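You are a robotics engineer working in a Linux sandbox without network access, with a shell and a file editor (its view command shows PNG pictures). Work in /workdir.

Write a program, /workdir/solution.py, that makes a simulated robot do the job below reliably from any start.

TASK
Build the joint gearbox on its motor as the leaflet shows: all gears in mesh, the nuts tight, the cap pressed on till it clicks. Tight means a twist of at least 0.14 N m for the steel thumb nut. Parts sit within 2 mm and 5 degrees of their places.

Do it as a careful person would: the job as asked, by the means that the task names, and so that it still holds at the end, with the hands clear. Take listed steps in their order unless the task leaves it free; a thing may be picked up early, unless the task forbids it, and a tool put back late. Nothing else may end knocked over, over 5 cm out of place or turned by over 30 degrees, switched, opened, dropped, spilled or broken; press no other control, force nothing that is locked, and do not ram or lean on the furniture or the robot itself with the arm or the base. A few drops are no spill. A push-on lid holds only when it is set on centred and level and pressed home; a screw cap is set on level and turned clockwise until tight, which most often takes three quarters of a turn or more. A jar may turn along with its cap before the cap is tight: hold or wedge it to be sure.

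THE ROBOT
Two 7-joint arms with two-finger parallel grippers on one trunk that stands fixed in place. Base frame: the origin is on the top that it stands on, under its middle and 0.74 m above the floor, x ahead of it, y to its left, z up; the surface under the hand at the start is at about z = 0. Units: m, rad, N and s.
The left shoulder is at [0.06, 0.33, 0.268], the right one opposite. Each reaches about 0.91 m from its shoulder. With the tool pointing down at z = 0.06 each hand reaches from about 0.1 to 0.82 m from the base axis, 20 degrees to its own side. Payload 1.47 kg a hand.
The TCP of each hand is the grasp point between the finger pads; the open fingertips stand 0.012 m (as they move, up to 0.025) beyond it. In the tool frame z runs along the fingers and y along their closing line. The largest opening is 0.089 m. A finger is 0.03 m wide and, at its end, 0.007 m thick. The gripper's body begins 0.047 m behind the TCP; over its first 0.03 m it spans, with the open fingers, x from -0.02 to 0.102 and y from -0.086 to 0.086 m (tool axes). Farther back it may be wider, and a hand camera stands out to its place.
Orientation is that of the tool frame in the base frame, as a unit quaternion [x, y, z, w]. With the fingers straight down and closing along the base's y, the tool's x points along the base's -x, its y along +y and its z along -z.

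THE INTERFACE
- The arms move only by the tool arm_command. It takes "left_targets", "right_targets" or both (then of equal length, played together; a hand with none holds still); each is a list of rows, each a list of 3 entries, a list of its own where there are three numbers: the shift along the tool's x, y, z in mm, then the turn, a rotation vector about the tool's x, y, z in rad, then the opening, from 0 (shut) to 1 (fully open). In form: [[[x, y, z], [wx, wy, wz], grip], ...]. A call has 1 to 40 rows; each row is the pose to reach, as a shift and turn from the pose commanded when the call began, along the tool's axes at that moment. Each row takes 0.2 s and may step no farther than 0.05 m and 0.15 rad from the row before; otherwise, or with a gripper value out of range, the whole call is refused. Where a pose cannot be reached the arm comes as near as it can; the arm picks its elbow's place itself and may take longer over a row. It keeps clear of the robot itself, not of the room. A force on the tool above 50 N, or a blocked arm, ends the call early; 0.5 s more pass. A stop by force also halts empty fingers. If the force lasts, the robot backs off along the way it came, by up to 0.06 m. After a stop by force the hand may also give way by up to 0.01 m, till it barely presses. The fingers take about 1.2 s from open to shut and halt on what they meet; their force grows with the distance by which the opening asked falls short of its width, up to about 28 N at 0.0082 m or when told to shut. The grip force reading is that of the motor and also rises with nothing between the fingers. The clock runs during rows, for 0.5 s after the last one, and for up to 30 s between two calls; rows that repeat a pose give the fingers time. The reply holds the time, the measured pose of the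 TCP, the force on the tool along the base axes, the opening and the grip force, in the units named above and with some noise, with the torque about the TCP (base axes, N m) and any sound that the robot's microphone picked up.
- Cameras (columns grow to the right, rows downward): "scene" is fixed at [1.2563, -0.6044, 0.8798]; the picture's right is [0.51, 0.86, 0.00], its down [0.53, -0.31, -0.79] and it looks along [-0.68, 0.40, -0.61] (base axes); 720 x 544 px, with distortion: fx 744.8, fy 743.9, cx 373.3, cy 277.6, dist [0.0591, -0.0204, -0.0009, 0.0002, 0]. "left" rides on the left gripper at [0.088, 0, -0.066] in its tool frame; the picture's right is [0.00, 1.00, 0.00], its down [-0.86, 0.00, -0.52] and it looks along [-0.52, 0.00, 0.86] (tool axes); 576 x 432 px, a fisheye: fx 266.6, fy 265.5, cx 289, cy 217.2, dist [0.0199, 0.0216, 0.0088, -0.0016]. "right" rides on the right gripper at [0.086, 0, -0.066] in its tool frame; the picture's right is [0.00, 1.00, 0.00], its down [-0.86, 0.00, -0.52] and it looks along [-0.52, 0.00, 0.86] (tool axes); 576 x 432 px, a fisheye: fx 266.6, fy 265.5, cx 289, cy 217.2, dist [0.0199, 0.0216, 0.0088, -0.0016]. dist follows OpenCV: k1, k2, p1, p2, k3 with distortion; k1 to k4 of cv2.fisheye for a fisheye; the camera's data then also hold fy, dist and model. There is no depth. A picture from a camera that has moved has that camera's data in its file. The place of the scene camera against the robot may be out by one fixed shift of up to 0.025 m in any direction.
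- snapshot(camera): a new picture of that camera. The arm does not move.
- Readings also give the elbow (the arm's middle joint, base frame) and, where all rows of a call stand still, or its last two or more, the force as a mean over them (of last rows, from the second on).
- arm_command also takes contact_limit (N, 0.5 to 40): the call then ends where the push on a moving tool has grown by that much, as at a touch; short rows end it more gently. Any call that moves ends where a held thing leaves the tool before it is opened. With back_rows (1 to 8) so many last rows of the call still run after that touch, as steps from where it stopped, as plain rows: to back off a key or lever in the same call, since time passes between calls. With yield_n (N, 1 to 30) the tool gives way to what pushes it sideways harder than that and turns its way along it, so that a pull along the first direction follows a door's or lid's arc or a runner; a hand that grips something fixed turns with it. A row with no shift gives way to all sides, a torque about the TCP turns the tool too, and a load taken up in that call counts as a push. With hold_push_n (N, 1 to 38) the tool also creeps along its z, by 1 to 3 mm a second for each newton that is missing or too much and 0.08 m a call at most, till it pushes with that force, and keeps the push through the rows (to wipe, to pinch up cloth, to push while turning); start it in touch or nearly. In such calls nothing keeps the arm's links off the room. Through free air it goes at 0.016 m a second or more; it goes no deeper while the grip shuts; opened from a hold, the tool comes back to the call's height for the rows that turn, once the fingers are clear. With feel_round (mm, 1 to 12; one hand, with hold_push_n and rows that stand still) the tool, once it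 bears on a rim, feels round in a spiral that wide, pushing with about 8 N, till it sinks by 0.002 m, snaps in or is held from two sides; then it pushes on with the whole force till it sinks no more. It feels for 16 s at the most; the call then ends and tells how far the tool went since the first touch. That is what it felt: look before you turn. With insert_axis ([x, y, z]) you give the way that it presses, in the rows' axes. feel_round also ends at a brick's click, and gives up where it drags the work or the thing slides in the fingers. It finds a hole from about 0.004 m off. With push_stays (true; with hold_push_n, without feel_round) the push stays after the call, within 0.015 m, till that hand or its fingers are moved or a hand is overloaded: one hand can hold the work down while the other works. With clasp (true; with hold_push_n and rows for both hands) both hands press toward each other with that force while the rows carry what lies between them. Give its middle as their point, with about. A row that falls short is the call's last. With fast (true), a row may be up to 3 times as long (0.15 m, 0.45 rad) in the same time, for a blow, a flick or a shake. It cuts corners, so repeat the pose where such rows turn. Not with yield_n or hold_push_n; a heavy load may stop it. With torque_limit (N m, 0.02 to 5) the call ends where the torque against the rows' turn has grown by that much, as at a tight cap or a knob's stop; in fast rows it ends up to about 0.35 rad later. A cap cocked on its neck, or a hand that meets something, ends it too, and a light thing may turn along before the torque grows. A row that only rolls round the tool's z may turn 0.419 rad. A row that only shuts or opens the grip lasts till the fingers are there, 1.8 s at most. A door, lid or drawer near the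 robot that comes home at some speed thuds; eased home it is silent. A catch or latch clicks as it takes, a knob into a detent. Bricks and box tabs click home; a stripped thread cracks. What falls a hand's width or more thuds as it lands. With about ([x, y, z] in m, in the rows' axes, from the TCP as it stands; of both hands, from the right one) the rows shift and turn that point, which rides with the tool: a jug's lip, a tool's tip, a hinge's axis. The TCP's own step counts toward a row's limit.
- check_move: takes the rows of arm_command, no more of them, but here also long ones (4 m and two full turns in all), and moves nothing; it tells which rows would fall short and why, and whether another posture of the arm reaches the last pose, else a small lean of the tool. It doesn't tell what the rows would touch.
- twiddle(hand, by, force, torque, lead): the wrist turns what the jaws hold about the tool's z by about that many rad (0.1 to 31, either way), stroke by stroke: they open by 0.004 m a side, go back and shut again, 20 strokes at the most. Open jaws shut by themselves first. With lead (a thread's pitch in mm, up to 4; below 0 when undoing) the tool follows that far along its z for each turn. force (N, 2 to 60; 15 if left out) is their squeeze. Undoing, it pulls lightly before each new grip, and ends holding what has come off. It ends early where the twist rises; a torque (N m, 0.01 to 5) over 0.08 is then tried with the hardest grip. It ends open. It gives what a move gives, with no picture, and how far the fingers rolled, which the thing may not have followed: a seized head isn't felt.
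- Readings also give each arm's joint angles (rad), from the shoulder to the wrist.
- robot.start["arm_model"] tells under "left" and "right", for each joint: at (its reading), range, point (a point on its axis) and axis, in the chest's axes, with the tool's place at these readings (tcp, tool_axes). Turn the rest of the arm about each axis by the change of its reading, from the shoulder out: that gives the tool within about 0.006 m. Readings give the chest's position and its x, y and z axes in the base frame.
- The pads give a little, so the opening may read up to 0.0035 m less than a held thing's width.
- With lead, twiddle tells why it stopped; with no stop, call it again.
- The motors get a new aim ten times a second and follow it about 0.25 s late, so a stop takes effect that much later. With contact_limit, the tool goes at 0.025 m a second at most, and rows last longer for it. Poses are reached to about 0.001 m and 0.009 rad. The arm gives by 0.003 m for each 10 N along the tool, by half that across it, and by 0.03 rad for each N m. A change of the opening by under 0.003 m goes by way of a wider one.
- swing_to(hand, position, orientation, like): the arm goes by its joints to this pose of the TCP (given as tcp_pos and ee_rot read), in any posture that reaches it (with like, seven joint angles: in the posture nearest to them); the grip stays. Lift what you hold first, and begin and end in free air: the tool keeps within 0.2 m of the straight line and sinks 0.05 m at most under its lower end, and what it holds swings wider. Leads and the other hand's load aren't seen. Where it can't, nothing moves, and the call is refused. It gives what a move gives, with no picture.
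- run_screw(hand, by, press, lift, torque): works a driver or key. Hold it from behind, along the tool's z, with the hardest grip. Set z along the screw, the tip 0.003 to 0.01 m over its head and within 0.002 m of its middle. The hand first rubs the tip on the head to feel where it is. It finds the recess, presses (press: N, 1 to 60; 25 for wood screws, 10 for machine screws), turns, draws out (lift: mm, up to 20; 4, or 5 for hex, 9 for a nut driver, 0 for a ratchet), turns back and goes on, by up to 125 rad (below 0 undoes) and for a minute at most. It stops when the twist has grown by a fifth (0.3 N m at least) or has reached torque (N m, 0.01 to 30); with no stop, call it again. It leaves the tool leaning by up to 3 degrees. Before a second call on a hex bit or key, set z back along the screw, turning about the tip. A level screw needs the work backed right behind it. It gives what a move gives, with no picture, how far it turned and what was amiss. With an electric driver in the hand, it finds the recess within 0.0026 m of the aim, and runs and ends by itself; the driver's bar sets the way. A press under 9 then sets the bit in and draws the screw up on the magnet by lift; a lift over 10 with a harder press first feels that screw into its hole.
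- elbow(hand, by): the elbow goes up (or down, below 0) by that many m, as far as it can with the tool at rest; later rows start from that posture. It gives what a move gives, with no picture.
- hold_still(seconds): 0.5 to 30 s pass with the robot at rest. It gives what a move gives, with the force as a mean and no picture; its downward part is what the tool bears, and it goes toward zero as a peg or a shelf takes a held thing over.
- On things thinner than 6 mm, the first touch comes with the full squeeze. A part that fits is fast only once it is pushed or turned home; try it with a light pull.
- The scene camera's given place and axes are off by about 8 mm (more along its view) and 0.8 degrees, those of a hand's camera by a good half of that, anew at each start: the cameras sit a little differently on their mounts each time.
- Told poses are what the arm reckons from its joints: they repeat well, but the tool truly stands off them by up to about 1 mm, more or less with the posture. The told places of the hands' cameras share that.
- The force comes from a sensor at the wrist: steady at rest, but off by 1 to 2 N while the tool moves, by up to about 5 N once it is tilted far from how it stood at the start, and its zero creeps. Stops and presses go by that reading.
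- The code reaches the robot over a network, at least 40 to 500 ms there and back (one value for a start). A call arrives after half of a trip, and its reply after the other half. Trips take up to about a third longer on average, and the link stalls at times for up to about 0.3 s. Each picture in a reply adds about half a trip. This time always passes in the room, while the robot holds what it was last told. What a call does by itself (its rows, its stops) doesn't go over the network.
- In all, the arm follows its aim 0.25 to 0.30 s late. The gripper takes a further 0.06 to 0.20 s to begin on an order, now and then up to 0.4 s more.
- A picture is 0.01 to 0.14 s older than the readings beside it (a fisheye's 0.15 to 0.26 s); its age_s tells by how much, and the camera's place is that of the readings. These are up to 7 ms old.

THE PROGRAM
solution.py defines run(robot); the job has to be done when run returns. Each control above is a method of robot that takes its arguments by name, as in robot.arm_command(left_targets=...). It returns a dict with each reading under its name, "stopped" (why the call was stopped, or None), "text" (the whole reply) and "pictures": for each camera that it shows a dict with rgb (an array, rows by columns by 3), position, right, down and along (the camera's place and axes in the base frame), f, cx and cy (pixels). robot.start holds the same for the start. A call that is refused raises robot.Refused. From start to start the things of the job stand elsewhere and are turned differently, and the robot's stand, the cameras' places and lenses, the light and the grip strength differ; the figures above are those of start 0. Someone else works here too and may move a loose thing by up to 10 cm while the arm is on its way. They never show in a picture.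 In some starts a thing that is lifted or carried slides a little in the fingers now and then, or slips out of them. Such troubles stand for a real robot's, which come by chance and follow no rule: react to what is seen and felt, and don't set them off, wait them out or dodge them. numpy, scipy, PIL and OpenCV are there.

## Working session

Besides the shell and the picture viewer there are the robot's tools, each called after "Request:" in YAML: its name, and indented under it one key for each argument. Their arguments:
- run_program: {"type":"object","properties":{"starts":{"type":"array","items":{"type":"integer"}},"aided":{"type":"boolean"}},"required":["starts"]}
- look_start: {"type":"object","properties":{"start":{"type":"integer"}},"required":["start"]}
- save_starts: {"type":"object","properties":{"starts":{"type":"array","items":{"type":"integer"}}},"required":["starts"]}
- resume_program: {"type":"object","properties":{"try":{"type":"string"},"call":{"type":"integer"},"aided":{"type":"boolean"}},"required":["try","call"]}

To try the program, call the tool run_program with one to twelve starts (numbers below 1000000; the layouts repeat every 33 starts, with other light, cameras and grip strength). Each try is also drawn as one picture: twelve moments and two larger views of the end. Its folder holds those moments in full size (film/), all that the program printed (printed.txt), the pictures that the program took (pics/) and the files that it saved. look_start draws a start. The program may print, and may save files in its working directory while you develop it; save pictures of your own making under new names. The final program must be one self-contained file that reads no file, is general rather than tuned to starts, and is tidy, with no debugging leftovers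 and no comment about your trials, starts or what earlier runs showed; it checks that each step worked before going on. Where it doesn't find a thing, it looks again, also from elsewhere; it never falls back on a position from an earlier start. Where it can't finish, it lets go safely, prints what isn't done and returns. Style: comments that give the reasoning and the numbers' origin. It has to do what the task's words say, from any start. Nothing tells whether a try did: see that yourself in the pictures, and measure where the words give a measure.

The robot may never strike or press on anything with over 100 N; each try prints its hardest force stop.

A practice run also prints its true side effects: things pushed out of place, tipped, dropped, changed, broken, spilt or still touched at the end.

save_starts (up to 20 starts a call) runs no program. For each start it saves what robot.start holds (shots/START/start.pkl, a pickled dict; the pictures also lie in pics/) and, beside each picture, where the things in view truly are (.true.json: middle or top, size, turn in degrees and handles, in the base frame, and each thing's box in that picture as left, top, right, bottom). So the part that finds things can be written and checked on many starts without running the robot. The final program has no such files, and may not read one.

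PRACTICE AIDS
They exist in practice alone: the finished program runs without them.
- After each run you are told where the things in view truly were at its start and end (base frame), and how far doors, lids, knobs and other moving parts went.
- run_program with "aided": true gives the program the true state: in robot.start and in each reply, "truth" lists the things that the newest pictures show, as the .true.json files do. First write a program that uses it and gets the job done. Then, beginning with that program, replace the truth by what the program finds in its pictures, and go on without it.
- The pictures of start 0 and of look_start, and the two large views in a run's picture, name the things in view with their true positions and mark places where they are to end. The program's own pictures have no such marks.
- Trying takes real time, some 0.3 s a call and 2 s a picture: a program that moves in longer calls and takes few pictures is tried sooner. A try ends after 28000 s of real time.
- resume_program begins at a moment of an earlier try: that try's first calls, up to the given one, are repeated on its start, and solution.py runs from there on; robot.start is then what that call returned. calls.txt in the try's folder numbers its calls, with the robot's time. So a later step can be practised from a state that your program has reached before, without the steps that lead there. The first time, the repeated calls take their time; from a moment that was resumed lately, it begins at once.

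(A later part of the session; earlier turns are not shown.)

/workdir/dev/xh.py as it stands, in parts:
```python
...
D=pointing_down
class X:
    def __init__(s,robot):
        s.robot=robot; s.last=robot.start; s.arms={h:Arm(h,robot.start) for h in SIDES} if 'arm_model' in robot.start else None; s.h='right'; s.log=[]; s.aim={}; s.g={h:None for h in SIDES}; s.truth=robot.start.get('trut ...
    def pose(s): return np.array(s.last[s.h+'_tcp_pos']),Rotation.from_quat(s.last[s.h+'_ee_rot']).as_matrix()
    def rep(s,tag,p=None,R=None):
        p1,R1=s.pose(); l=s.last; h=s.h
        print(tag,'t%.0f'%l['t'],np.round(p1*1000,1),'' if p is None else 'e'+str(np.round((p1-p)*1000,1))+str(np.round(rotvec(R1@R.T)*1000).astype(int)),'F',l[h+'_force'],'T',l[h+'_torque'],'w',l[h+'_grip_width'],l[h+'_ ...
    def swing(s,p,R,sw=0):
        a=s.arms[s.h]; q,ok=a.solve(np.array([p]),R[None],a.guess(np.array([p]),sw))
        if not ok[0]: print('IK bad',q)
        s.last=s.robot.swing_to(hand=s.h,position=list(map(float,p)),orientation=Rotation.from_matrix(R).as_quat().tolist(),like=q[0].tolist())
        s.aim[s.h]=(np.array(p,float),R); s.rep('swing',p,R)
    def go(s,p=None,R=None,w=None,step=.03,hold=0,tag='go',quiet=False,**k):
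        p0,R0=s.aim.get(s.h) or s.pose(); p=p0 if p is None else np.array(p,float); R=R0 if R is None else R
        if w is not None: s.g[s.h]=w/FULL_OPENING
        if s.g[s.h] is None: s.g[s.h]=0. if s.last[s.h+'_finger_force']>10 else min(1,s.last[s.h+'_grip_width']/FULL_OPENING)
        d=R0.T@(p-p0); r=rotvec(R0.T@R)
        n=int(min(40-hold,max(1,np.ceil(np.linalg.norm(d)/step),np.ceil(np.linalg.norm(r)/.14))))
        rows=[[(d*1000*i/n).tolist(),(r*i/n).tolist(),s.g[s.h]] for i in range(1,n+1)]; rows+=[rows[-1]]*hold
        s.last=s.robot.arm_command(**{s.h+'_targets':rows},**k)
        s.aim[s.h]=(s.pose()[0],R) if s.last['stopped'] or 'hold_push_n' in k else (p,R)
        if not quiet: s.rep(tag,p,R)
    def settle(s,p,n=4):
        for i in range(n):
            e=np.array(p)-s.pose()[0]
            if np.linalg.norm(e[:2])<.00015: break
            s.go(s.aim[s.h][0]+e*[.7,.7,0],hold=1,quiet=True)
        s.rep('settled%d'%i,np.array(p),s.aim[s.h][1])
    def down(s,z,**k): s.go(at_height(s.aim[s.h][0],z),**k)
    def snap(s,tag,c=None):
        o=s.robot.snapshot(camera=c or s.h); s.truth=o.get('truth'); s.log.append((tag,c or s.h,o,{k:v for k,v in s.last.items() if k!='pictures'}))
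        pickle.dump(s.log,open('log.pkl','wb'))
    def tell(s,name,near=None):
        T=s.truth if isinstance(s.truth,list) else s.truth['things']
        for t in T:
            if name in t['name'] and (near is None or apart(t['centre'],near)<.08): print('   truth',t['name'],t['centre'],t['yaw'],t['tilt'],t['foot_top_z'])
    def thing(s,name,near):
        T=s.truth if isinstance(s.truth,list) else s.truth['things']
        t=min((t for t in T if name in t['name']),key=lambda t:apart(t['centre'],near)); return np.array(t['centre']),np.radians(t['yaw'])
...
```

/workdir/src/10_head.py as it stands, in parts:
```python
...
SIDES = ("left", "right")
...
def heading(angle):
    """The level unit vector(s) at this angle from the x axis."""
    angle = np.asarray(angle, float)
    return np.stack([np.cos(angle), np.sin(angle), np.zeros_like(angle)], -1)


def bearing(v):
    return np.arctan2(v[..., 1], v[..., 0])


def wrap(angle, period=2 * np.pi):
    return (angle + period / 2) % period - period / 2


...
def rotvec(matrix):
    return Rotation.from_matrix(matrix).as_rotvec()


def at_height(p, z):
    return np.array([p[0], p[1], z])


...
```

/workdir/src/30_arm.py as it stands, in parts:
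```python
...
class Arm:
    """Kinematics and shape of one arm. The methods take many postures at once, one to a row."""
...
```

View /workdir/pics/v2.png

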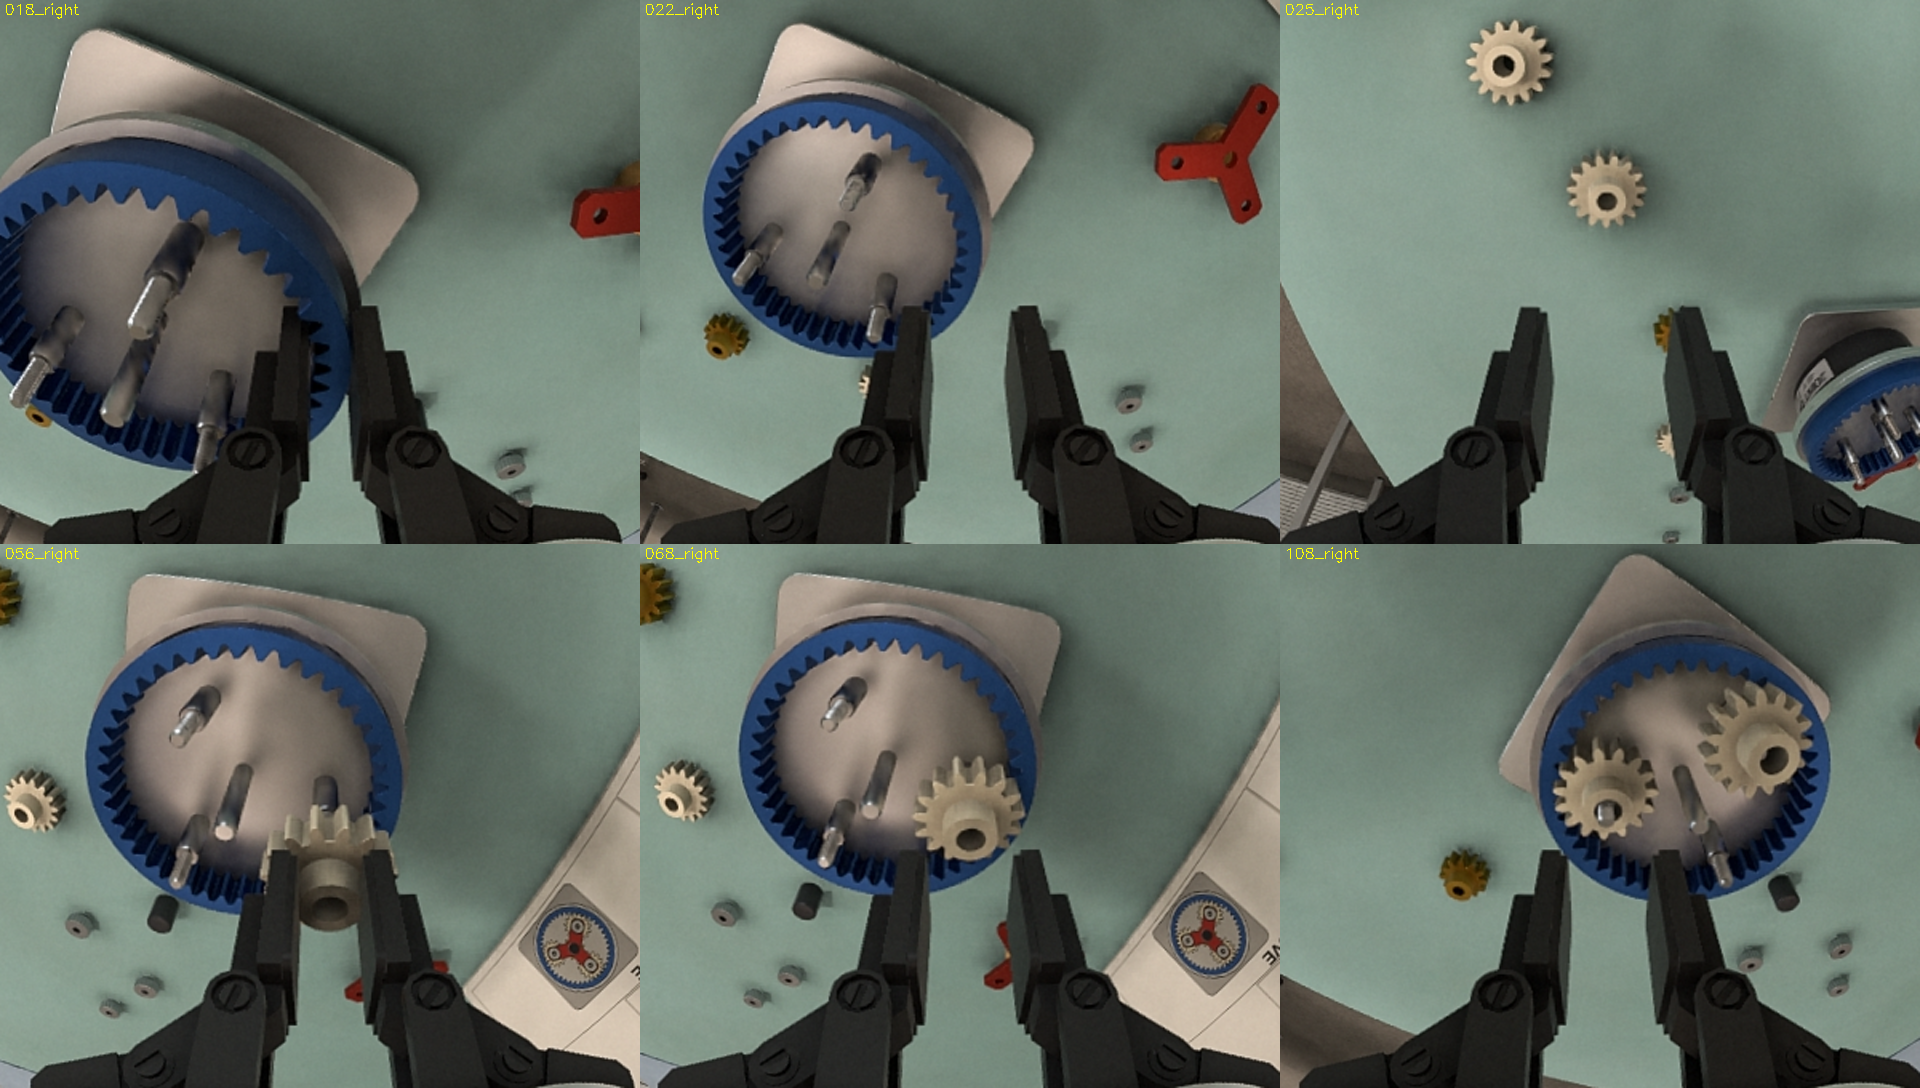

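```bash
cd /workdir; head -16 runs/009_start0/calls.txt; python - <<'E'
import re
s=open('dev/xh.py').read()
s=s.replace("s.arms={h:Arm(h,robot.start) for h in SIDES} if 'arm_model' in robot.start else None","s.arms={h:Arm(h,robot.start if 'arm_model' in robot.start else pickle.load(open('/workdir/shots/0/start.pkl','rb'))) for h in SIDES}")
s=s.replace("l['stopped'] or '',l.get('sound',''))","(l['stopped'] or '')[:200],[(k,v) for k,v in l.items() if not k.startswith(('left_','right_','chest')) and k not in('stopped','text','t','truth','pictures','arm_model')] or '')")
s=s.replace("    def settle(","    def text(s): print('   TEXT',' | '.join(t for t in s.last['text'].split('\\n') if not t.startswith(('left_','right_','chest','t:','truth'))))\n    def settle(")
open('dev/xh.py','w').write(s)
E
cat > dev/t3.py <<'E'
def planet(x,near,k,rph,off=0,dph=0,push=10,feel=2):
    P=2*np.pi/42; c=np.array(near+[0])
    x.go(at_height(c,.15),D(0),w=.034,hold=2,quiet=True); x.snap('pl'); c,ph=x.thing('planet',c)
    x.go(at_height(c,.06),D(0),quiet=True); x.down(.0175+.0254,hold=1,quiet=True); x.go(w=0,hold=2,tag='shut')
    x.down(.15,hold=2,quiet=True)
    s=STUDS[k]; b=bearing(s-M)
    d=wrap(rph-b,P); want=b+d*42/15; PP=2*np.pi/15
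    yaw0=wrap(b+np.pi/2,np.pi); yaw=yaw0+wrap(want-ph-yaw0,PP)+dph
    s=s+[off,0,0]
    x.go(at_height(s,.15),D(yaw),quiet=True); x.down(.139,hold=1); x.snap('plover'); x.tell('planet',M)
    x.down(.091,step=.002,contact_limit=4,tag='touch')
    x.go(hold=2,hold_push_n=push,feel_round=feel,tag='feel'); x.text(); x.snap('plin'); x.tell('planet',M)
    x.go(w=.023,hold=3,quiet=True); x.down(.15,hold=2,quiet=True); x.snap('pldone'); x.tell('planet',M); x.tell('ring')
def run(robot):
    x=X(robot); x.g['right']=0.
    x.down(.078,step=.001,contact_limit=4,tag='touch')
    x.go(hold=2,hold_push_n=10,feel_round=3,tag='feel'); x.text(); x.snap('ringin'); x.tell('ring')
    x.go(w=.022,hold=3); x.down(.15,hold=2); x.snap('ringdone'); x.tell('ring'); rc,rph=x.thing('ring',M)
    planet(x,[.275,-.174],0,rph)
    planet(x,[.5,-.108],1,x.thing('ring',M)[1],off=.001)
E
cat src/10_head.py src/30_arm.py dev/xh.py dev/t3.py > solution.py
```

```text
1 1.7 s swing_to
2 3.7 s swing_to
3 3.9 s snapshot
4 6.9 s arm_command
5 8.3 s arm_command
6 10.4 s arm_command
7 10.6 s snapshot
8 12.6 s arm_command
9 12.8 s snapshot
10 15.4 s arm_command
11 16.8 s arm_command
12 17.9 s arm_command
13 18.1 s snapshot
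14 21.1 s arm_command
15 21.2 s snapshot
16 23.2 s arm_command
```

Request:
resume_program:
  try: "009_start0"
  call: 12
  aided: true

```text
start 0: the program crashed; ended at 18 s after 0 calls; force stops 0; side effects: ring gear is still touched; picture: runs/010_start0/film.png
truly, at the start (base frame, m): ring gear middle [0.192, 0.06, 0.009], turned 19.0 degrees; planet gear middle [0.207, -0.22, 0.012], turned -96.0 degrees; planet gear middle [0.275, -0.174, 0.012], turned 0.0 degrees; planet gear middle [0.5, -0.108, 0.012], turned -27.0 degrees; sun gear middle [0.376, -0.124, 0.012], turned -125.0 degrees; carrier plate middle [0.594, 0.153, 0.017], turned 5.0 degrees; steel thumb nut middle [0.739, -0.086, 0.007], turned 159.0 degrees; steel thumb nut middle [0.682, -0.043, 0.007], turned -137.0 degrees; steel thumb nut middle [0.612, -0.093, 0.007], turned 81.0 degrees; shaft cap middle [0.574, -0.02, 0.011], turned -105.0 degrees; joint motor middle [0.43, 0.03, 0.047], turned 0.0 degrees; gearbox leaflet middle [0.432, 0.339, 0.133], turned -5.0 degrees; round wooden block middle [0.595, 0.146, 0.007], turned -97.0 degrees
truly, at the end (base frame, m): ring gear middle [0.43, 0.03, 0.071], turned 19.0 degrees; planet gear middle [0.207, -0.22, 0.012], turned -96.0 degrees; planet gear middle [0.275, -0.174, 0.012], turned 0.0 degrees; planet gear middle [0.5, -0.108, 0.012], turned -27.0 degrees; sun gear middle [0.376, -0.124, 0.012], turned -125.0 degrees; carrier plate middle [0.594, 0.153, 0.017], turned 5.0 degrees; steel thumb nut middle [0.739, -0.086, 0.007], turned 159.0 degrees; steel thumb nut middle [0.682, -0.043, 0.007], turned -137.0 degrees; steel thumb nut middle [0.612, -0.093, 0.007], turned 81.0 degrees; shaft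 cap middle [0.574, -0.02, 0.011], turned -105.0 degrees; joint motor middle [0.43, 0.03, 0.047], turned 0.0 degrees; round wooden block middle [0.595, 0.146, 0.007], turned -97.0 degrees; gearbox leaflet middle [0.432, 0.339, 0.133], turned -5.0 degrees
Traceback (most recent call last):
  File "solution.py", line 298, in run
    x.down(.078,step=.001,contact_limit=4,tag='touch')
    ~~~~~~^^^^^^^^^^^^^^^^^^^^^^^^^^^^^^^^^^^^^^^^^^^^
  File "solution.py", line 271, in down
    def down(s,z,**k): s.go(at_height(s.aim[s.h][0],z),**k)
                                      ~~~~~^^^^^
KeyError: 'right'
```

```bash
cd /workdir; sed -i "s/s.go(at_height(s.aim\[s.h\]\[0\],z),\*\*k)/s.go(at_height((s.aim.get(s.h) or s.pose())[0],z),**k)/" dev/xh.py; cat src/10_head.py src/30_arm.py dev/xh.py dev/t3.py > solution.py
```

```text
(no output)
```

Request:
resume_program:
  try: "009_start0"
  call: 12
  aided: true

```text
start 0: the program ran to its end; ended at 100 s after 36 calls; force stops 0; side effects: none; picture: runs/011_start0/film.png
truly, at the start (base frame, m): ring gear middle [0.192, 0.06, 0.009], turned 19.0 degrees; planet gear middle [0.207, -0.22, 0.012], turned -96.0 degrees; planet gear middle [0.275, -0.174, 0.012], turned 0.0 degrees; planet gear middle [0.5, -0.108, 0.012], turned -27.0 degrees; sun gear middle [0.376, -0.124, 0.012], turned -125.0 degrees; carrier plate middle [0.594, 0.153, 0.017], turned 5.0 degrees; steel thumb nut middle [0.739, -0.086, 0.007], turned 159.0 degrees; steel thumb nut middle [0.682, -0.043, 0.007], turned -137.0 degrees; steel thumb nut middle [0.612, -0.093, 0.007], turned 81.0 degrees; shaft cap middle [0.574, -0.02, 0.011], turned -105.0 degrees; joint motor middle [0.43, 0.03, 0.047], turned 0.0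 degrees; gearbox leaflet middle [0.432, 0.339, 0.133], turned -5.0 degrees; round wooden block middle [0.595, 0.146, 0.007], turned -97.0 degrees
truly, at the end (base frame, m): ring gear middle [0.43, 0.03, 0.061], turned 20.0 degrees; planet gear middle [0.207, -0.22, 0.012], turned -96.0 degrees; planet gear middle [0.275, -0.174, 0.012], turned 0.0 degrees; planet gear middle [0.402, 0.011, 0.087], turned -83.0 degrees; sun gear middle [0.376, -0.124, 0.012], turned -125.0 degrees; carrier plate middle [0.594, 0.153, 0.017], turned 5.0 degrees; steel thumb nut middle [0.739, -0.086, 0.007], turned 159.0 degrees; steel thumb nut middle [0.682, -0.043, 0.007], turned -137.0 degrees; steel thumb nut middle [0.612, -0.093, 0.007], turned 81.0 degrees; shaft cap middle [0.574, -0.02, 0.011], turned -105.0 degrees; joint motor middle [0.43, 0.03, 0.047], turned 0.0 degrees; round wooden block middle [0.595, 0.146, 0.007], turned -97.0 degrees; gearbox leaflet middle [0.432, 0.339, 0.133], turned -5.0 degrees
 tool changed by as much as was asked; the commanded pose now lies on the row's line, as far along as the tool got")]
feel t70 [432.   64.7 117.1] e[0.5 0.4 0.1][ 6 20  2] F [0.0, 1.3, 8.1] T [0.02, -0.04, 0.0] w 0.0 22.8  [("right joints allow a turn about the tool's z of", [5.76, -0.873]), ('the right tool went since the first touch', [0.0002, 0.0002, 0.0])]
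   TEXT right joints allow a turn about the tool's z of: [5.76, -0.873] | the right tool went since the first touch: [0.0002, 0.0002, 0.0]
   truth ring gear [0.43, 0.03, 0.061] 20.0 0 [0.052, 0.069]
shut t82 [ 496.6 -110.1   37.6] e[-3.4 -2.1 -5.3][-2 18 -2] F [-0.5, 0.3, 4.2] T [-0.04, -0.08, -0.01] w 0.0189 28.2  [("right joints allow a turn about the tool's z of", [6.283, -1.047])]
go t87 [401.2  11.1 134.2] e[-0.7 -2.2 -4.8][-1 21  1] F [0.0, 0.1, -0.1] T [-0.01, 0.0, 0.01] w 0.0189 28.3  [("right joints allow a turn about the tool's z of", [4.538, -1.571])]
   truth planet gear [0.403, 0.007, 0.108] -82.0 1 [0.096, 0.12]
touch t89 [401.2  11.5 130.6] e[-0.7 -1.8 39.6][-1 21  1] F [-0.3, 0.0, 0.6] T [-0.01, -0.04, 0.01] w 0.0189 28.2 stopped in row 5 (right hand): the force on the tool changed by as much as was asked; the commanded pose now lies on the row's line, as far along as the tool got [("right joints allow a turn about the tool's z of", [4.538, -1.571]), ('stopped in row 5 (right hand)', "the force on the tool changed by as much as was asked; the commanded pose now lies on the row's line, as far along as the tool got")]
feel t96 [399.6  14.8 113. ] e[ -1.6   3.3 -17.6][ 8 20  0] F [-0.3, -0.1, 0.7] T [-0.02, -0.01, 0.01] w 0.0189 27.7 stopped in row 3 (right hand): it sank and bears again, or is held from two sides; the commanded pose is now the measured one [("right joints allow a turn about the tool's z of", [5.061, -1.745]), ('the right tool went since the first touch', [-0.0019, 0.0031, -0.0172]), ('stopped in row 3 (right hand)', 'it sank and bears again, or is held from two sides; the commanded pose is now the measured one')]
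   TEXT right joints allow a turn about the tool's z of: [5.061, -1.745] | the right tool went since the first touch: [-0.0019, 0.0031, -0.0172] | stopped in row 3 (right hand): it sank and bears again, or is held from two sides; the commanded pose is now the measured one
   truth planet gear [0.402, 0.011, 0.087] -83.0 2 [0.075, 0.099]
   truth planet gear [0.402, 0.011, 0.087] -83.0 2 [0.074, 0.1]
   truth ring gear [0.43, 0.03, 0.061] 20.0 0 [0.052, 0.069]
```

```bash
cd /workdir; head -c 3500 runs/011_start0/printed.txt
```

```text
touch t21 [479.6  56.   87.9] e[0.7 0.2 9.9][1 2 0] F [-0.4, -0.1, 0.4] T [0.02, -0.06, -0.01] w 0.0116 27.7 stopped in row 11 (right hand): the force on the tool changed by as much as was asked; the commanded pose now lies on the row's line, as far along as the tool got [("right joints allow a turn about the tool's z of", [4.887, -2.269]), ('stopped in row 11 (right hand)', "the force on the tool changed by as much as was asked; the commanded pose now lies on the row's line, as far along as the tool got")]
feel t31 [479.5  56.3  83.6] e[-0.1  0.3 -4.3][ 0 23  2] F [-0.9, -0.5, 1.3] T [0.06, -0.05, 0.01] w 0.0116 27.8 stopped in row 3 (right hand): it sank and bears again, or is held from two sides; the commanded pose is now the measured one [("right joints allow a turn about the tool's z of", [4.887, -2.269]), ('the right tool went since the first touch', [0.0, 0.0002, -0.0044]), ('stopped in row 3 (right hand)', 'it sank and bears again, or is held from two sides; the commanded pose is now the measured one')]
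   TEXT right joints allow a turn about the tool's z of: [4.887, -2.269] | the right tool went since the first touch: [0.0, 0.0002, -0.0044] | stopped in row 3 (right hand): it sank and bears again, or is held from two sides; the commanded pose is now the measured one
   truth ring gear [0.43, 0.03, 0.061] 19.0 1 [0.052, 0.071]
go t33 [479.6  56.4  83.5] e[ 0.1  0.1 -0.1][ 0 23  2] F [-0.1, 0.1, 0.0] T [-0.01, -0.02, 0.0] w 0.0219 0.1  [("right joints allow a turn about the tool's z of", [4.887, -2.269])]
go t35 [481.4  56.6 149.6] e[ 1.9  0.3 -0.4][ 2 22  2] F [-0.2, 0.0, -0.1] T [0.01, -0.03, 0.0] w 0.0219 0.1  [("right joints allow a turn about the tool's z of", [4.887, -1.745])]
   truth ring gear [0.43, 0.03, 0.061] 20.0 0 [0.052, 0.069]
shut t43 [ 274.2 -174.4   48. ] e[-0.8 -0.4  5.1][-2 24 -2] F [-0.3, 0.2, 0.0] T [-0.02, -0.04, 0.0] w 0.0 22.7  [("right joints allow a turn about the tool's z of", [6.109, -1.396])]
go t49 [431.9  63.8 139.6] e[ 1.7 -0.2  0.6][-2 24  2] F [-0.3, 0.0, -0.1] T [0.01, -0.04, 0.0] w 0.0 22.2  [("right joints allow a turn about the tool's z of", [5.76, -0.873])]
touch t53 [431.5  64.3 117. ] e[ 1.3  0.3 26. ][-2 24  2] F [-0.5, 0.0, 0.8] T [-0.02, -0.06, 0.0] w 0.0 21.8 stopped in row 14 (right hand): the force on the tool changed by as much as was asked; the commanded pose now lies on the row's line, as far along as the tool got [("right joints allow a turn about the tool's z of", [5.76, -0.873]), ('stopped in row 14 (right hand)', "the force on the tool changed by as much as was asked; the commanded pose now lies on the row's line, as far along as the tool got")]
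feel t70 [432.   64.7 117.1] e[0.5 0.4 0.1][ 6 20  2] F [0.0, 1.3, 8.1] T [0.02, -0.04, 0.0] w 0.0 22.8  [("right joints allow a turn about the tool's z of", [5.76, -0.873]), ('the right tool went since the first touch', [0.0002, 0.0002, 0.0])]
   TEXT right joints allow a turn about the tool's z of: [5.76, -0.873] | the right tool went since the first touch: [0.0002, 0.0002, 0.0]
   truth ring gear [0.43, 0.03, 0.061] 20.0 0 [0.052, 0.069]
shut t82 [ 496.6 -110.1   37.6] e[-3.4 -2.1 -5.3][-2 18 -2] F [-0.5, 0.3, 4.2] T [-0.04, -0.08, -0.01] w 0.0189 28.2  [("right joints allow a turn about the tool's z of", [6.283, -1.047])]
go t87 [401.2  11.1 134.2] e[-0.7 -2.2 -4.8][-1 21  1] F [0.0, 0.1, -0.1] T [-0.01, 0.0, 0.01] w 0.0189 28.3  [("right joints allow a turn about the tool's z of", [4.538, -1.571])]
   truth planet gear [0.403, 0
```

```bash
cd /workdir; python - <<'E'
s=open('dev/xh.py').read()
s=s.replace("(l['stopped'] or '')[:200],[(k,v) for k,v in l.items() if not k.startswith(('left_','right_','chest')) and k not in('stopped','text','t','truth','pictures','arm_model')] or '')","(l['stopped'] or '').split(': ')[-1][:60],[(k,v) for k,v in l.items() if not k.startswith(('left_','right_','chest','stopped')) and 'joints allow' not in k and k not in('text','t','truth','pictures','arm_model')] or '')")
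s=s.replace("s.aim[s.h]=(s.pose()[0],R) if s.last['stopped'] or 'hold_push_n' in k else (p,R)","s.aim[s.h]=s.pose() if s.last['stopped'] or 'hold_push_n' in k else (p,R)")
s=s.replace("s.go(at_height((s.aim.get(s.h) or s.pose())[0],z),**k)","s.go(at_height((s.aim.get(s.h) or s.pose())[0],z),**k)")
open('dev/xh.py','w').write(s)
E
cat > dev/t3.py <<'E'
def insert(x,z,R,name,push=8,feel=2):
    for i in range(4):
        x.down(z,R=R,step=.002,contact_limit=4,tag='touch')
        if x.pose()[0][2]<z+.0015: break
        x.go(hold=2,hold_push_n=push,feel_round=feel,tag='feel'); x.snap('plin'); x.tell(name,M)
        if x.pose()[0][2]<z+.0015: break
def pick(x,name,near,tip,w=.034,yaw=0,lean=0):
    c=np.array(near+[0])
    x.go(at_height(c,.15),D(yaw,lean),w=w,hold=2,quiet=True); x.snap('pl'); c,ph=x.thing(name,c)
    x.go(at_height(c,.07),quiet=True); x.down(tip+.0254,hold=1,quiet=True); x.go(w=0,hold=2,tag='shut')
    x.down(.15,hold=2,quiet=True); return ph
def planet(x,near,k,rph,off=0,dph=0,yaw=0):
    P=2*np.pi/42
    ph=pick(x,'planet',near,.0175,yaw=yaw)-yaw
    s=STUDS[k]; b=bearing(s-M)
    d=wrap(rph-b,P); want=b+d*42/15; PP=2*np.pi/15
    yaw0=wrap(b+np.pi/2,np.pi); yaw=yaw0+wrap(want-ph-yaw0,PP)+dph
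    s=s+[off,0,0]
    x.go(at_height(s,.15),D(yaw),quiet=True); x.down(.139,hold=1); x.snap('plover'); x.tell('planet',M)
    insert(x,.052+.0429-.001,D(yaw),'planet')
    x.go(w=.023,hold=3,quiet=True); x.down(.15,hold=2,quiet=True); x.snap('pldone'); x.tell('planet',M); x.tell('ring')
def run(robot):
    x=X(robot)
    x.snap('a'); rc,rph=x.thing('ring',M)
    planet(x,[.275,-.174],0,rph)
    planet(x,[.5,-.108],1,x.thing('ring',M)[1],off=.001)
    x.h='right'; x.swing([.4,-.15,.3],D(0)); x.swing([.3,-.55,.3],D(0)); x.h='left'; x.swing([.42,.1,.25],D(0));  x.swing([.25,-.15,.2],D(-.7))
    planet(x,[.207,-.22],2,rph,dph=np.radians(6),yaw=-.7)
E
cat src/10_head.py src/30_arm.py dev/xh.py dev/t3.py > solution.py; head -20 runs/011_start0/calls.txt | tail -9
```

```text
12 17.9 s arm_command
13 20.9 s arm_command
14 30.8 s arm_command
15 31.0 s snapshot
16 33.0 s arm_command
17 34.7 s arm_command
18 34.9 s snapshot
19 38.3 s arm_command
20 38.5 s snapshot
```

Request:
resume_program:
  try: "011_start0"
  call: 17
  aided: true

```text
start 0: the program ran to its end; ended at 213 s after 59 calls; force stops 0; side effects: none; picture: runs/012_start0/film.png
truly, at the start (base frame, m): ring gear middle [0.192, 0.06, 0.009], turned 19.0 degrees; planet gear middle [0.207, -0.22, 0.012], turned -96.0 degrees; planet gear middle [0.275, -0.174, 0.012], turned 0.0 degrees; planet gear middle [0.5, -0.108, 0.012], turned -27.0 degrees; sun gear middle [0.376, -0.124, 0.012], turned -125.0 degrees; carrier plate middle [0.594, 0.153, 0.017], turned 5.0 degrees; steel thumb nut middle [0.739, -0.086, 0.007], turned 159.0 degrees; steel thumb nut middle [0.682, -0.043, 0.007], turned -137.0 degrees; steel thumb nut middle [0.612, -0.093, 0.007], turned 81.0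 degrees; shaft cap middle [0.574, -0.02, 0.011], turned -105.0 degrees; joint motor middle [0.43, 0.03, 0.047], turned 0.0 degrees; gearbox leaflet middle [0.432, 0.339, 0.133], turned -5.0 degrees; round wooden block middle [0.595, 0.146, 0.007], turned -97.0 degrees
truly, at the end (base frame, m): ring gear middle [0.431, 0.03, 0.061], turned 20.0 degrees; planet gear middle [0.207, -0.22, 0.012], turned -96.0 degrees; planet gear middle [0.43, 0.063, 0.064], turned -10.0 degrees; planet gear middle [0.403, 0.014, 0.087], turned -85.0 degrees; sun gear middle [0.376, -0.124, 0.012], turned -125.0 degrees; carrier plate middle [0.594, 0.153, 0.017], turned 5.0 degrees; steel thumb nut middle [0.739, -0.086, 0.007], turned 159.0 degrees; steel thumb nut middle [0.682, -0.043, 0.007], turned -137.0 degrees; steel thumb nut middle [0.612, -0.093, 0.007], turned 81.0 degrees; shaft cap middle [0.574, -0.02, 0.011], turned -105.0 degrees; joint motor middle [0.43, 0.03, 0.047], turned 0.0 degrees; round wooden block middle [0.595, 0.146, 0.007], turned -97.0 degrees; gearbox leaflet middle [0.432, 0.339, 0.133], turned -5.0 degrees
e force on the tool changed by as much as was asked; the c 
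feel t135 [402.3  14.9 113.3] e[0.4 0.6 0.2][ 3  1 -2] F [-3.2, -1.9, 9.2] T [-0.09, 0.08, -0.02] w 0.0189 28.4  [('the right tool went since the first touch', [0.0003, 0.0005, 0.0])]
   truth planet gear [0.43, 0.063, 0.064] -11.0 0 [0.052, 0.075]
   truth planet gear [0.403, 0.012, 0.087] -84.0 1 [0.075, 0.099]
touch t136 [402.3  14.7 113.3] e[ 0.  -0.2 19.4][ 6 12 -5] F [-0.7, -0.5, 0.4] T [0.01, -0.04, 0.01] w 0.0189 27.6 the force on the tool changed by as much as was asked; the c 
feel t154 [402.6  16.3 113.2] e[ 0.3  1.6 -0.1][ -6   6 -13] F [-9.5, -4.6, 10.0] T [-0.2, 0.15, -0.02] w 0.0189 27.8  [('the right tool went since the first touch', [0.0001, 0.0016, 0.0])]
   truth planet gear [0.43, 0.063, 0.064] -11.0 0 [0.052, 0.075]
   truth planet gear [0.403, 0.014, 0.087] -85.0 1 [0.075, 0.099]
   truth planet gear [0.43, 0.063, 0.064] -11.0 0 [0.052, 0.075]
   truth planet gear [0.403, 0.014, 0.087] -85.0 1 [0.075, 0.099]
   truth ring gear [0.43, 0.03, 0.061] 20.0 0 [0.052, 0.069]
swing t160 [ 400.  -150.5  299.6] e[ 0.  -0.5 -0.4][ 2 -2 -4] F [-0.3, -0.1, 0.5] T [0.0, -0.02, 0.01] w 0.0227 0.1  
swing t167 [ 299.4 -550.2  300. ] e[-0.6 -0.2  0. ][ 0 -2  4] F [-0.2, 0.1, 0.0] T [0.0, -0.04, 0.01] w 0.0227 0.0  
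swing t168 [420.5 100.1 250.2] e[0.5 0.1 0.2][6 2 2] F [0.1, -0.3, -0.1] T [0.07, 0.03, -0.01] w 0.0888 0.1  
swing t171 [ 251.1 -149.1  200.2] e[1.1 0.9 0.2][-2  1 -2] F [0.2, -0.2, -0.1] T [0.04, 0.03, 0.0] w 0.0888 0.0  
shut t178 [ 223.4 -192.    62.3] e[16.4 28.  19.4][ 2 -1  2] F [0.4, 0.2, 0.2] T [-0.01, 0.06, 0.0] w 0.0 22.8  
go t184 [475.9  41.3 158.6] e[16.5 28.  19.6][ 2 -3  1] F [0.4, -0.2, 0.1] T [0.04, 0.06, 0.01] w 0.0 22.3  
   truth planet gear [0.43, 0.063, 0.064] -11.0 0 [0.052, 0.075]
   truth planet gear [0.403, 0.014, 0.087] -85.0 1 [0.075, 0.099]
touch t190 [476.2  40.7 113.6] e[16.8 27.4 19.7][ 2 -3 -2] F [0.2, 0.0, 0.3] T [0.02, 0.02, -0.01] w 0.0 22.0  
feel t208 [475.8  40.3  93.2] e[16.4 27.  -0.7][ -3 -10  28] F [1.6, -0.3, 7.5] T [0.07, 0.0, -0.02] w 0.0 21.7  [('the left tool went since the first touch', [-0.0008, -0.0003, 0.0001])]
   truth planet gear [0.43, 0.063, 0.064] -8.0 0 [0.052, 0.075]
   truth planet gear [0.403, 0.014, 0.087] -85.0 2 [0.075, 0.099]
   truth planet gear [0.43, 0.063, 0.064] -10.0 0 [0.052, 0.075]
   truth planet gear [0.403, 0.014, 0.087] -85.0 2 [0.075, 0.099]
   truth ring gear [0.431, 0.03, 0.061] 20.0 0 [0.052, 0.069]
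```

```bash
cd /workdir; head -c 2500 runs/012_start0/printed.txt
```

```text
shut t43 [ 274.2 -174.5   43.6] e[-0.8 -0.5  0.7][-6  0 -2] F [-0.1, 0.0, 0.1] T [0.01, -0.02, 0.0] w 0.0181 27.6  
go t49 [429.7  63.9 139.9] e[-0.5 -0.1  0.9][-6 -1  4] F [-0.3, 0.0, 0.0] T [0.0, -0.04, 0.0] w 0.0181 28.3  
   truth planet gear [0.431, 0.063, 0.108] -10.0 0 [0.096, 0.119]
touch t55 [429.7  64.1  95.6] e[-0.5  0.1  1.7][-6  1  4] F [-1.3, 0.5, 0.3] T [0.04, 0.01, 0.0] w 0.0181 27.9 the force on the tool changed by as much as was asked; the c 
feel t72 [428.8  63.8  95.1] e[-0.9 -0.3 -0.5][  4 -23 -24] F [-1.6, 2.5, 9.1] T [0.16, -0.03, -0.03] w 0.0181 28.1  [('the right tool went since the first touch', [-0.001, -0.0004, -0.0008])]
   truth planet gear [0.43, 0.063, 0.064] -11.0 0 [0.052, 0.075]
   truth planet gear [0.43, 0.063, 0.064] -11.0 0 [0.052, 0.075]
   truth ring gear [0.43, 0.03, 0.061] 20.0 0 [0.052, 0.069]
shut t83 [ 499.4 -112.7   37.6] e[-0.6 -4.7 -5.3][-6  8  2] F [-0.2, 0.4, 1.9] T [0.06, -0.02, 0.01] w 0.0189 28.3  
go t88 [401.4   8.9 133.3] e[-0.5 -4.4 -5.7][-11  10   7] F [-0.1, -0.1, -0.1] T [0.01, -0.01, 0.0] w 0.0189 27.5  
   truth planet gear [0.43, 0.063, 0.064] -11.0 0 [0.052, 0.075]
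   truth planet gear [0.403, 0.006, 0.107] -82.0 1 [0.095, 0.119]
touch t90 [401.8   9.6 130.5] e[-0.1 -3.7 36.6][-11  10   7] F [-0.3, -0.2, 0.5] T [0.0, -0.04, 0.01] w 0.0189 28.0 the force on the tool changed by as much as was asked; the c 
feel t97 [401.3  13.4 112.9] e[ -0.5   3.8 -17.6][12  1 -3] F [-0.9, 0.3, 0.7] T [-0.01, -0.04, 0.01] w 0.0189 28.0 it sank and bears again, or is held from two sides; the comm [('the right tool went since the first touch', [-0.0009, 0.0035, -0.0172])]
   truth planet gear [0.43, 0.063, 0.064] -11.0 0 [0.052, 0.075]
   truth planet gear [0.402, 0.011, 0.087] -82.0 1 [0.075, 0.099]
touch t99 [401.5  13.7 113. ] e[ 0.2  0.3 19.1][2 8 6] F [-0.1, 0.2, 0.1] T [0.05, -0.03, 0.01] w 0.0189 28.1 the force on the tool changed by as much as was asked; the c 
feel t116 [401.9  14.3 113.1] e[0.4 0.6 0.1][  5  -3 -18] F [-4.7, 2.4, 7.1] T [0.02, 0.08, 0.02] w 0.0189 28.7  [('the right tool went since the first touch', [0.0003, 0.0003, 0.0])]
   truth planet gear [0.43, 0.063, 0.064] -11.0 0 [0.052, 0.075]
   truth planet gear [0.403, 0.012, 0.087] -84.0 1 [0.075, 0.099]
touch t118 [401.9  14.3 113.1] e[ 0.   0.  19.2][ 4 12 -3] F [-1.2, -0.1, 0.7] T [-0.02, -0.03, 0.01] w 0.0189 27.5 the force on the tool changed by as much as was asked; the c 
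feel t135 [402.3  14.9 113.3] e[0.4 0.6 0.2][ 3  1 -2] F [-3
```

```bash
cd /workdir; sed -n 17,30p runs/012_start0/calls.txt; python - <<'E'
s=open('dev/xh.py').read()
s=s.replace("    def text(s):","""    def to(s,p=None,R=None,**k):
        p0,R0=s.aim.get(s.h) or s.pose(); p=p0 if p is None else np.array(p,float); R=R0 if R is None else R
        for i in range(3):
            s.go(p,R,**dict(k,quiet=True)); p1,R1=s.pose()
            if np.linalg.norm(p1-p)<.0013 and np.linalg.norm(rotvec(R1@R.T))<.011: return
            s.aim[s.h]=(p1,R1)
        s.rep('SHORT',p,R)
    def rows(s,pts,tag='rows',turns=None,**k):
        p0,R0=s.aim.get(s.h) or s.pose()
        rows=[[(R0.T@np.array(d)*1000).tolist(),[0,0,0] if turns is None else (R0.T@np.array(turns[i])).tolist(),s.g[s.h]] for i,d in enumerate(pts)]
        s.last=s.robot.arm_command(**{s.h+'_targets':rows},**k); s.aim[s.h]=s.pose(); s.rep(tag)
    def text(s):""")
open('dev/xh.py','w').write(s)
E
cat > dev/t4.py <<'E'
def run(robot):
    x=X(robot); x.g['right']=0.
    p,R=x.pose(); R=D(bearing(-R[:,0])); s=np.array([.4297,.0641,0]); Z=.104
    x.to(at_height(s,.124),R)
    def rep(tag):
        l=x.last; print(tag,'t%.0f'%l['t'],np.round((x.pose()[0]-s)*1000,1),l['right_force'],(l['stopped'] or '').split(': ')[-1][:20])
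    x.rep=lambda tag,*a:rep('    '+tag)
    for meth in 'ABCD':
        for off in ([.9,0],[0,-1.5],[-1.5,0]):
            print(meth,off)
            x.to(at_height(s,.128),R); x.to(at_height(s+np.r_[off,0]/1000,.124),R)
            x.down(Z,step=.002,contact_limit=3 if meth!='A' else 12,tag='touch')
            if x.pose()[0][2]<.112: continue
            if meth=='B': x.rows([[0,0,0]]*12,hold_push_n=5,yield_n=1)
            if meth=='C':
                for r in (.0012,.0022):
                    a=np.linspace(0,2*np.pi,13); x.rows(list(r*heading(a))+[[0,0,0]],hold_push_n=2)
                    if x.pose()[0][2]<.116: break
            if meth=='D': x.rows([[0,0,0]]*2,hold_push_n=3,feel_round=4)
    x.to(at_height(s,.128),R); x.snap('a'); x.tell('planet',M)
E
cat src/10_head.py src/30_arm.py dev/xh.py dev/t4.py > solution.py
```

```text
17 34.7 s arm_command
18 34.9 s snapshot
19 38.3 s arm_command
20 38.5 s snapshot
21 39.9 s arm_command
22 41.0 s arm_command
23 43.0 s arm_command
24 44.9 s arm_command
25 47.6 s arm_command
26 48.7 s arm_command
27 48.9 s snapshot
28 54.6 s arm_command
29 72.0 s arm_command
30 72.1 s snapshot
```

Request:
resume_program:
  try: "012_start0"
  call: 26
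  aided: true

```text
start 0: the program ran to its end; ended at 144 s after 54 calls; force stops 0; side effects: planet1 is still touched; picture: runs/013_start0/film.png
truly, at the start (base frame, m): ring gear middle [0.192, 0.06, 0.009], turned 19.0 degrees; planet gear middle [0.207, -0.22, 0.012], turned -96.0 degrees; planet gear middle [0.275, -0.174, 0.012], turned 0.0 degrees; planet gear middle [0.5, -0.108, 0.012], turned -27.0 degrees; sun gear middle [0.376, -0.124, 0.012], turned -125.0 degrees; carrier plate middle [0.594, 0.153, 0.017], turned 5.0 degrees; steel thumb nut middle [0.739, -0.086, 0.007], turned 159.0 degrees; steel thumb nut middle [0.682, -0.043, 0.007], turned -137.0 degrees; steel thumb nut middle [0.612, -0.093, 0.007], turned 81.0 degrees; shaft cap middle [0.574, -0.02, 0.011], turned -105.0 degrees; joint motor middle [0.43, 0.03, 0.047], turned 0.0 degrees; gearbox leaflet middle [0.432, 0.339, 0.133], turned -5.0 degrees; round wooden block middle [0.595, 0.146, 0.007], turned -97.0 degrees
truly, at the end (base frame, m): ring gear middle [0.43, 0.03, 0.061], turned 20.0 degrees; planet gear middle [0.207, -0.22, 0.012], turned -96.0 degrees; planet gear middle [0.431, 0.063, 0.096], turned -10.0 degrees; planet gear middle [0.5, -0.108, 0.012], turned -27.0 degrees; sun gear middle [0.376, -0.124, 0.012], turned -125.0 degrees; carrier plate middle [0.594, 0.153, 0.017], turned 5.0 degrees; steel thumb nut middle [0.739, -0.086, 0.007], turned 159.0 degrees; steel thumb nut middle [0.682, -0.043, 0.007], turned -137.0 degrees; steel thumb nut middle [0.612, -0.093, 0.007], turned 81.0 degrees; shaft cap middle [0.574, -0.02, 0.011], turned -105.0 degrees; joint motor middle [0.43, 0.03, 0.047], turned 0.0 degrees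; round wooden block middle [0.595, 0.146, 0.007], turned -97.0 degrees; gearbox leaflet middle [0.432, 0.339, 0.133], turned -5.0 degrees
A [0.9, 0]
    touch t56 [-1.000e-01 -1.000e-01  1.041e+02] [-2.1, -2.2, 0.8] 
A [0, -1.5]
    touch t60 [ -0.5  -0.6 104.7] [1.3, 2.6, 0.2] 
A [-1.5, 0]
    touch t65 [-1.100e+00  1.000e-01  1.047e+02] [2.1, -1.4, 0.8] 
B [0.9, 0]
    touch t69 [  0.7   0.2 119.6] [0.0, -0.3, 0.4] the force on the too
    rows t72 [  0.6   0.5 119.6] [-0.6, 0.0, 4.8] 
B [0, -1.5]
    touch t77 [ -1.   -0.5 111.8] [-2.2, 1.4, -0.7] the force on the too
B [-1.5, 0]
    touch t82 [ -1.5   0.9 119.6] [0.0, 0.2, 0.4] the force on the too
    rows t85 [ -1.3   1.  119.5] [-0.6, 0.0, 4.6] 
C [0.9, 0]
    touch t89 [  1.    0.5 119.6] [-0.4, -0.2, 0.5] the force on the too
    rows t93 [  0.2  -0.3 116.6] [-2.2, -1.8, -0.1] 
    rows t96 [7.000e-01 1.000e-01 1.101e+02] [-2.2, -1.4, -0.1] 
C [0, -1.5]
    touch t102 [-1.000e-01 -6.000e-01  1.121e+02] [0.8, 1.4, -1.0] the force on the too
    rows t106 [-1.000e-01 -5.000e-01  1.051e+02] [0.7, 3.1, -0.7] 
C [-1.5, 0]
    touch t109 [ -1.8  -0.4 119.7] [-0.2, 0.1, 0.4] the force on the too
    rows t113 [ -0.5  -0.2 112.2] [2.5, 1.2, -0.1] 
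D [0.9, 0]
    touch t117 [  1.    0.8 119.7] [-0.3, 0.1, 0.3] the force on the too
    rows t126 [-0.9  0.4 96. ] [-0.2, -0.2, 0.9] it sank and bears ag
D [0, -1.5]
    touch t130 [  0.4  -1.6 119.5] [-0.4, 0.0, 0.2] the force on the too
    rows t138 [-0.5  0.  95.8] [-0.4, 0.0, 0.6] it sank and bears ag
D [-1.5, 0]
    touch t143 [-9.000e-01 -1.000e-01  1.038e+02] [0.3, -0.2, -0.5] 
   truth planet gear [0.431, 0.064, 0.096] -10.0 1 [0.084, 0.108]
```

```bash
cd /workdir; head -c 1200 runs/013_start0/printed.txt
```

```text
A [0.9, 0]
    touch t56 [-1.000e-01 -1.000e-01  1.041e+02] [-2.1, -2.2, 0.8] 
A [0, -1.5]
    touch t60 [ -0.5  -0.6 104.7] [1.3, 2.6, 0.2] 
A [-1.5, 0]
    touch t65 [-1.100e+00  1.000e-01  1.047e+02] [2.1, -1.4, 0.8] 
B [0.9, 0]
    touch t69 [  0.7   0.2 119.6] [0.0, -0.3, 0.4] the force on the too
    rows t72 [  0.6   0.5 119.6] [-0.6, 0.0, 4.8] 
B [0, -1.5]
    touch t77 [ -1.   -0.5 111.8] [-2.2, 1.4, -0.7] the force on the too
B [-1.5, 0]
    touch t82 [ -1.5   0.9 119.6] [0.0, 0.2, 0.4] the force on the too
    rows t85 [ -1.3   1.  119.5] [-0.6, 0.0, 4.6] 
C [0.9, 0]
    touch t89 [  1.    0.5 119.6] [-0.4, -0.2, 0.5] the force on the too
    rows t93 [  0.2  -0.3 116.6] [-2.2, -1.8, -0.1] 
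    rows t96 [7.000e-01 1.000e-01 1.101e+02] [-2.2, -1.4, -0.1] 
C [0, -1.5]
    touch t102 [-1.000e-01 -6.000e-01  1.121e+02] [0.8, 1.4, -1.0] the force on the too
    rows t106 [-1.000e-01 -5.000e-01  1.051e+02] [0.7, 3.1, -0.7] 
C [-1.5, 0]
    touch t109 [ -1.8  -0.4 119.7] [-0.2, 0.1, 0.4] the force on the too
    rows t113 [ -0.5  -0.2 112.2] [2.5, 1.2, -0.1] 
D [0.9, 0]
    touch t117 [  1.    0.8 119.7] [-0.3, 0.1, 0.3] the force on the too
    rows t126 [-0.9  0.4 96. ] [-0.2
```

```bash
cd /workdir; cat > dev/t5h.py <<'E'
np.set_printoptions(suppress=True,linewidth=200)
def insert(x,z,R,name,push=3,feel=4,limit=8):
    for i in range(3):
        x.down(z-.0005,R=R,step=.002,contact_limit=limit,tag='touch')
        if x.pose()[0][2]<z+.0015: break
        x.rows([[0,0,0]]*2,hold_push_n=push,feel_round=feel,tag='feel')
        if x.pose()[0][2]<z+.0015: break
def gpose(c,tip,R):
    lean=np.arccos(-R[2,2]); sx=-np.sign(R[2,0]) if lean>.01 else 0
    p=np.array(c,float)-R@[sx*min(.010,.04*lean),0,.0254]
    p[2]=tip-(R@[sx*.015,0,.0254])[2]; return p
def pick(x,name,near,tip,w=.034,yaw=0,lean=0,up=.15):
    c=np.array(near+[0]); R=D(yaw,lean)
    x.to(at_height(gpose(c,tip,R),.15),R,w=w,hold=2); x.snap('pl'); c,ph=x.thing(name,c); g=gpose(c,tip,R)
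    x.to(g+[0,0,.03]); x.to(g,hold=1); x.go(w=0,hold=2,tag='shut')
    x.to(at_height(g,up),hold=2); return ph
def planet(x,near,k,rph,off=0,dph=0,yaw=0):
    P=2*np.pi/42
    ph=pick(x,'planet',near,.0175,yaw=yaw)-yaw
    s=STUDS[k]; b=bearing(s-M)
    d=wrap(rph-b,P); want=b+d*42/15; PP=2*np.pi/15
    yaw0=wrap(b+np.pi/2,np.pi); yaw=yaw0+wrap(want-ph-yaw0,PP)+dph
    s=s+[off,0,0]
    x.to(at_height(s,.15),D(yaw)); x.to(at_height(s,.139),hold=1); x.snap('plover'); x.tell('planet',M)
    insert(x,.052+.0429,D(yaw),'planet')
    x.go(w=.023,hold=3,quiet=True); x.down(.15,hold=2,quiet=True); x.snap('pldone'); x.tell('planet',M); x.tell('ring')
E
cat > dev/t5.py <<'E'
def run(robot):
    x=X(robot); x.g['right']=0.
    p,R=x.pose(); R=D(bearing(-R[:,0])); s=np.array([.4297,.0641,0])
    x.to(at_height(s,.124),R); insert(x,.0956,R,'planet')
    x.go(w=.023,hold=3,quiet=True); x.down(.15,hold=2,quiet=True); x.snap('pldone'); x.tell('planet',M); x.tell('ring')
    planet(x,[.5,-.108],1,x.thing('ring',M)[1],dph=np.radians(3))
    rph=x.thing('ring',M)[1]
    R=D(.64,-.4); x.to([.33,-.15,.15],R)
    pick(x,'planet',[.207,-.22],.0135,yaw=.64,lean=-.4,up=.08); x.snap('lean'); x.tell('planet',[.207,-.22])
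    g=gpose([.33,-.21,0],.0135,R); x.to(at_height(g,.08)); x.to(g+[0,0,.005]); x.go(g-[0,0,.003],step=.001,contact_limit=2,tag='setdown'); x.go(w=.03,hold=2); x.down(.12,hold=2); x.snap('relay'); x.tell('planet',[.33,-.21])
    planet(x,[.33,-.21],2,rph,dph=np.radians(-6))
    # sun
    k=0; b=bearing(STUDS[k]-M); pph=x.thing('planet',STUDS[k])[1]; PP=2*np.pi/15; PS=2*np.pi/12
    d=wrap(pph+PP/2-(b+np.pi),PP); want=b-d*15/12
    ph=pick(x,'sun',[.376,-.124],.0175)
    yaw=wrap(want-ph,PS)
    x.to(at_height(M,.15),D(yaw)); x.to(at_height(M,.14),hold=1); x.snap('sunover'); x.tell('sun')
    insert(x,.0949,D(yaw),'sun'); x.snap('sunin'); x.tell('sun')
    x.go(w=.023,hold=3,quiet=True); x.down(.15,hold=2,quiet=True); x.snap('sundone'); x.tell('gear',M)
E
cat src/10_head.py src/30_arm.py dev/xh.py dev/t5h.py dev/t5.py > solution.py
```

```text
(no output)
```

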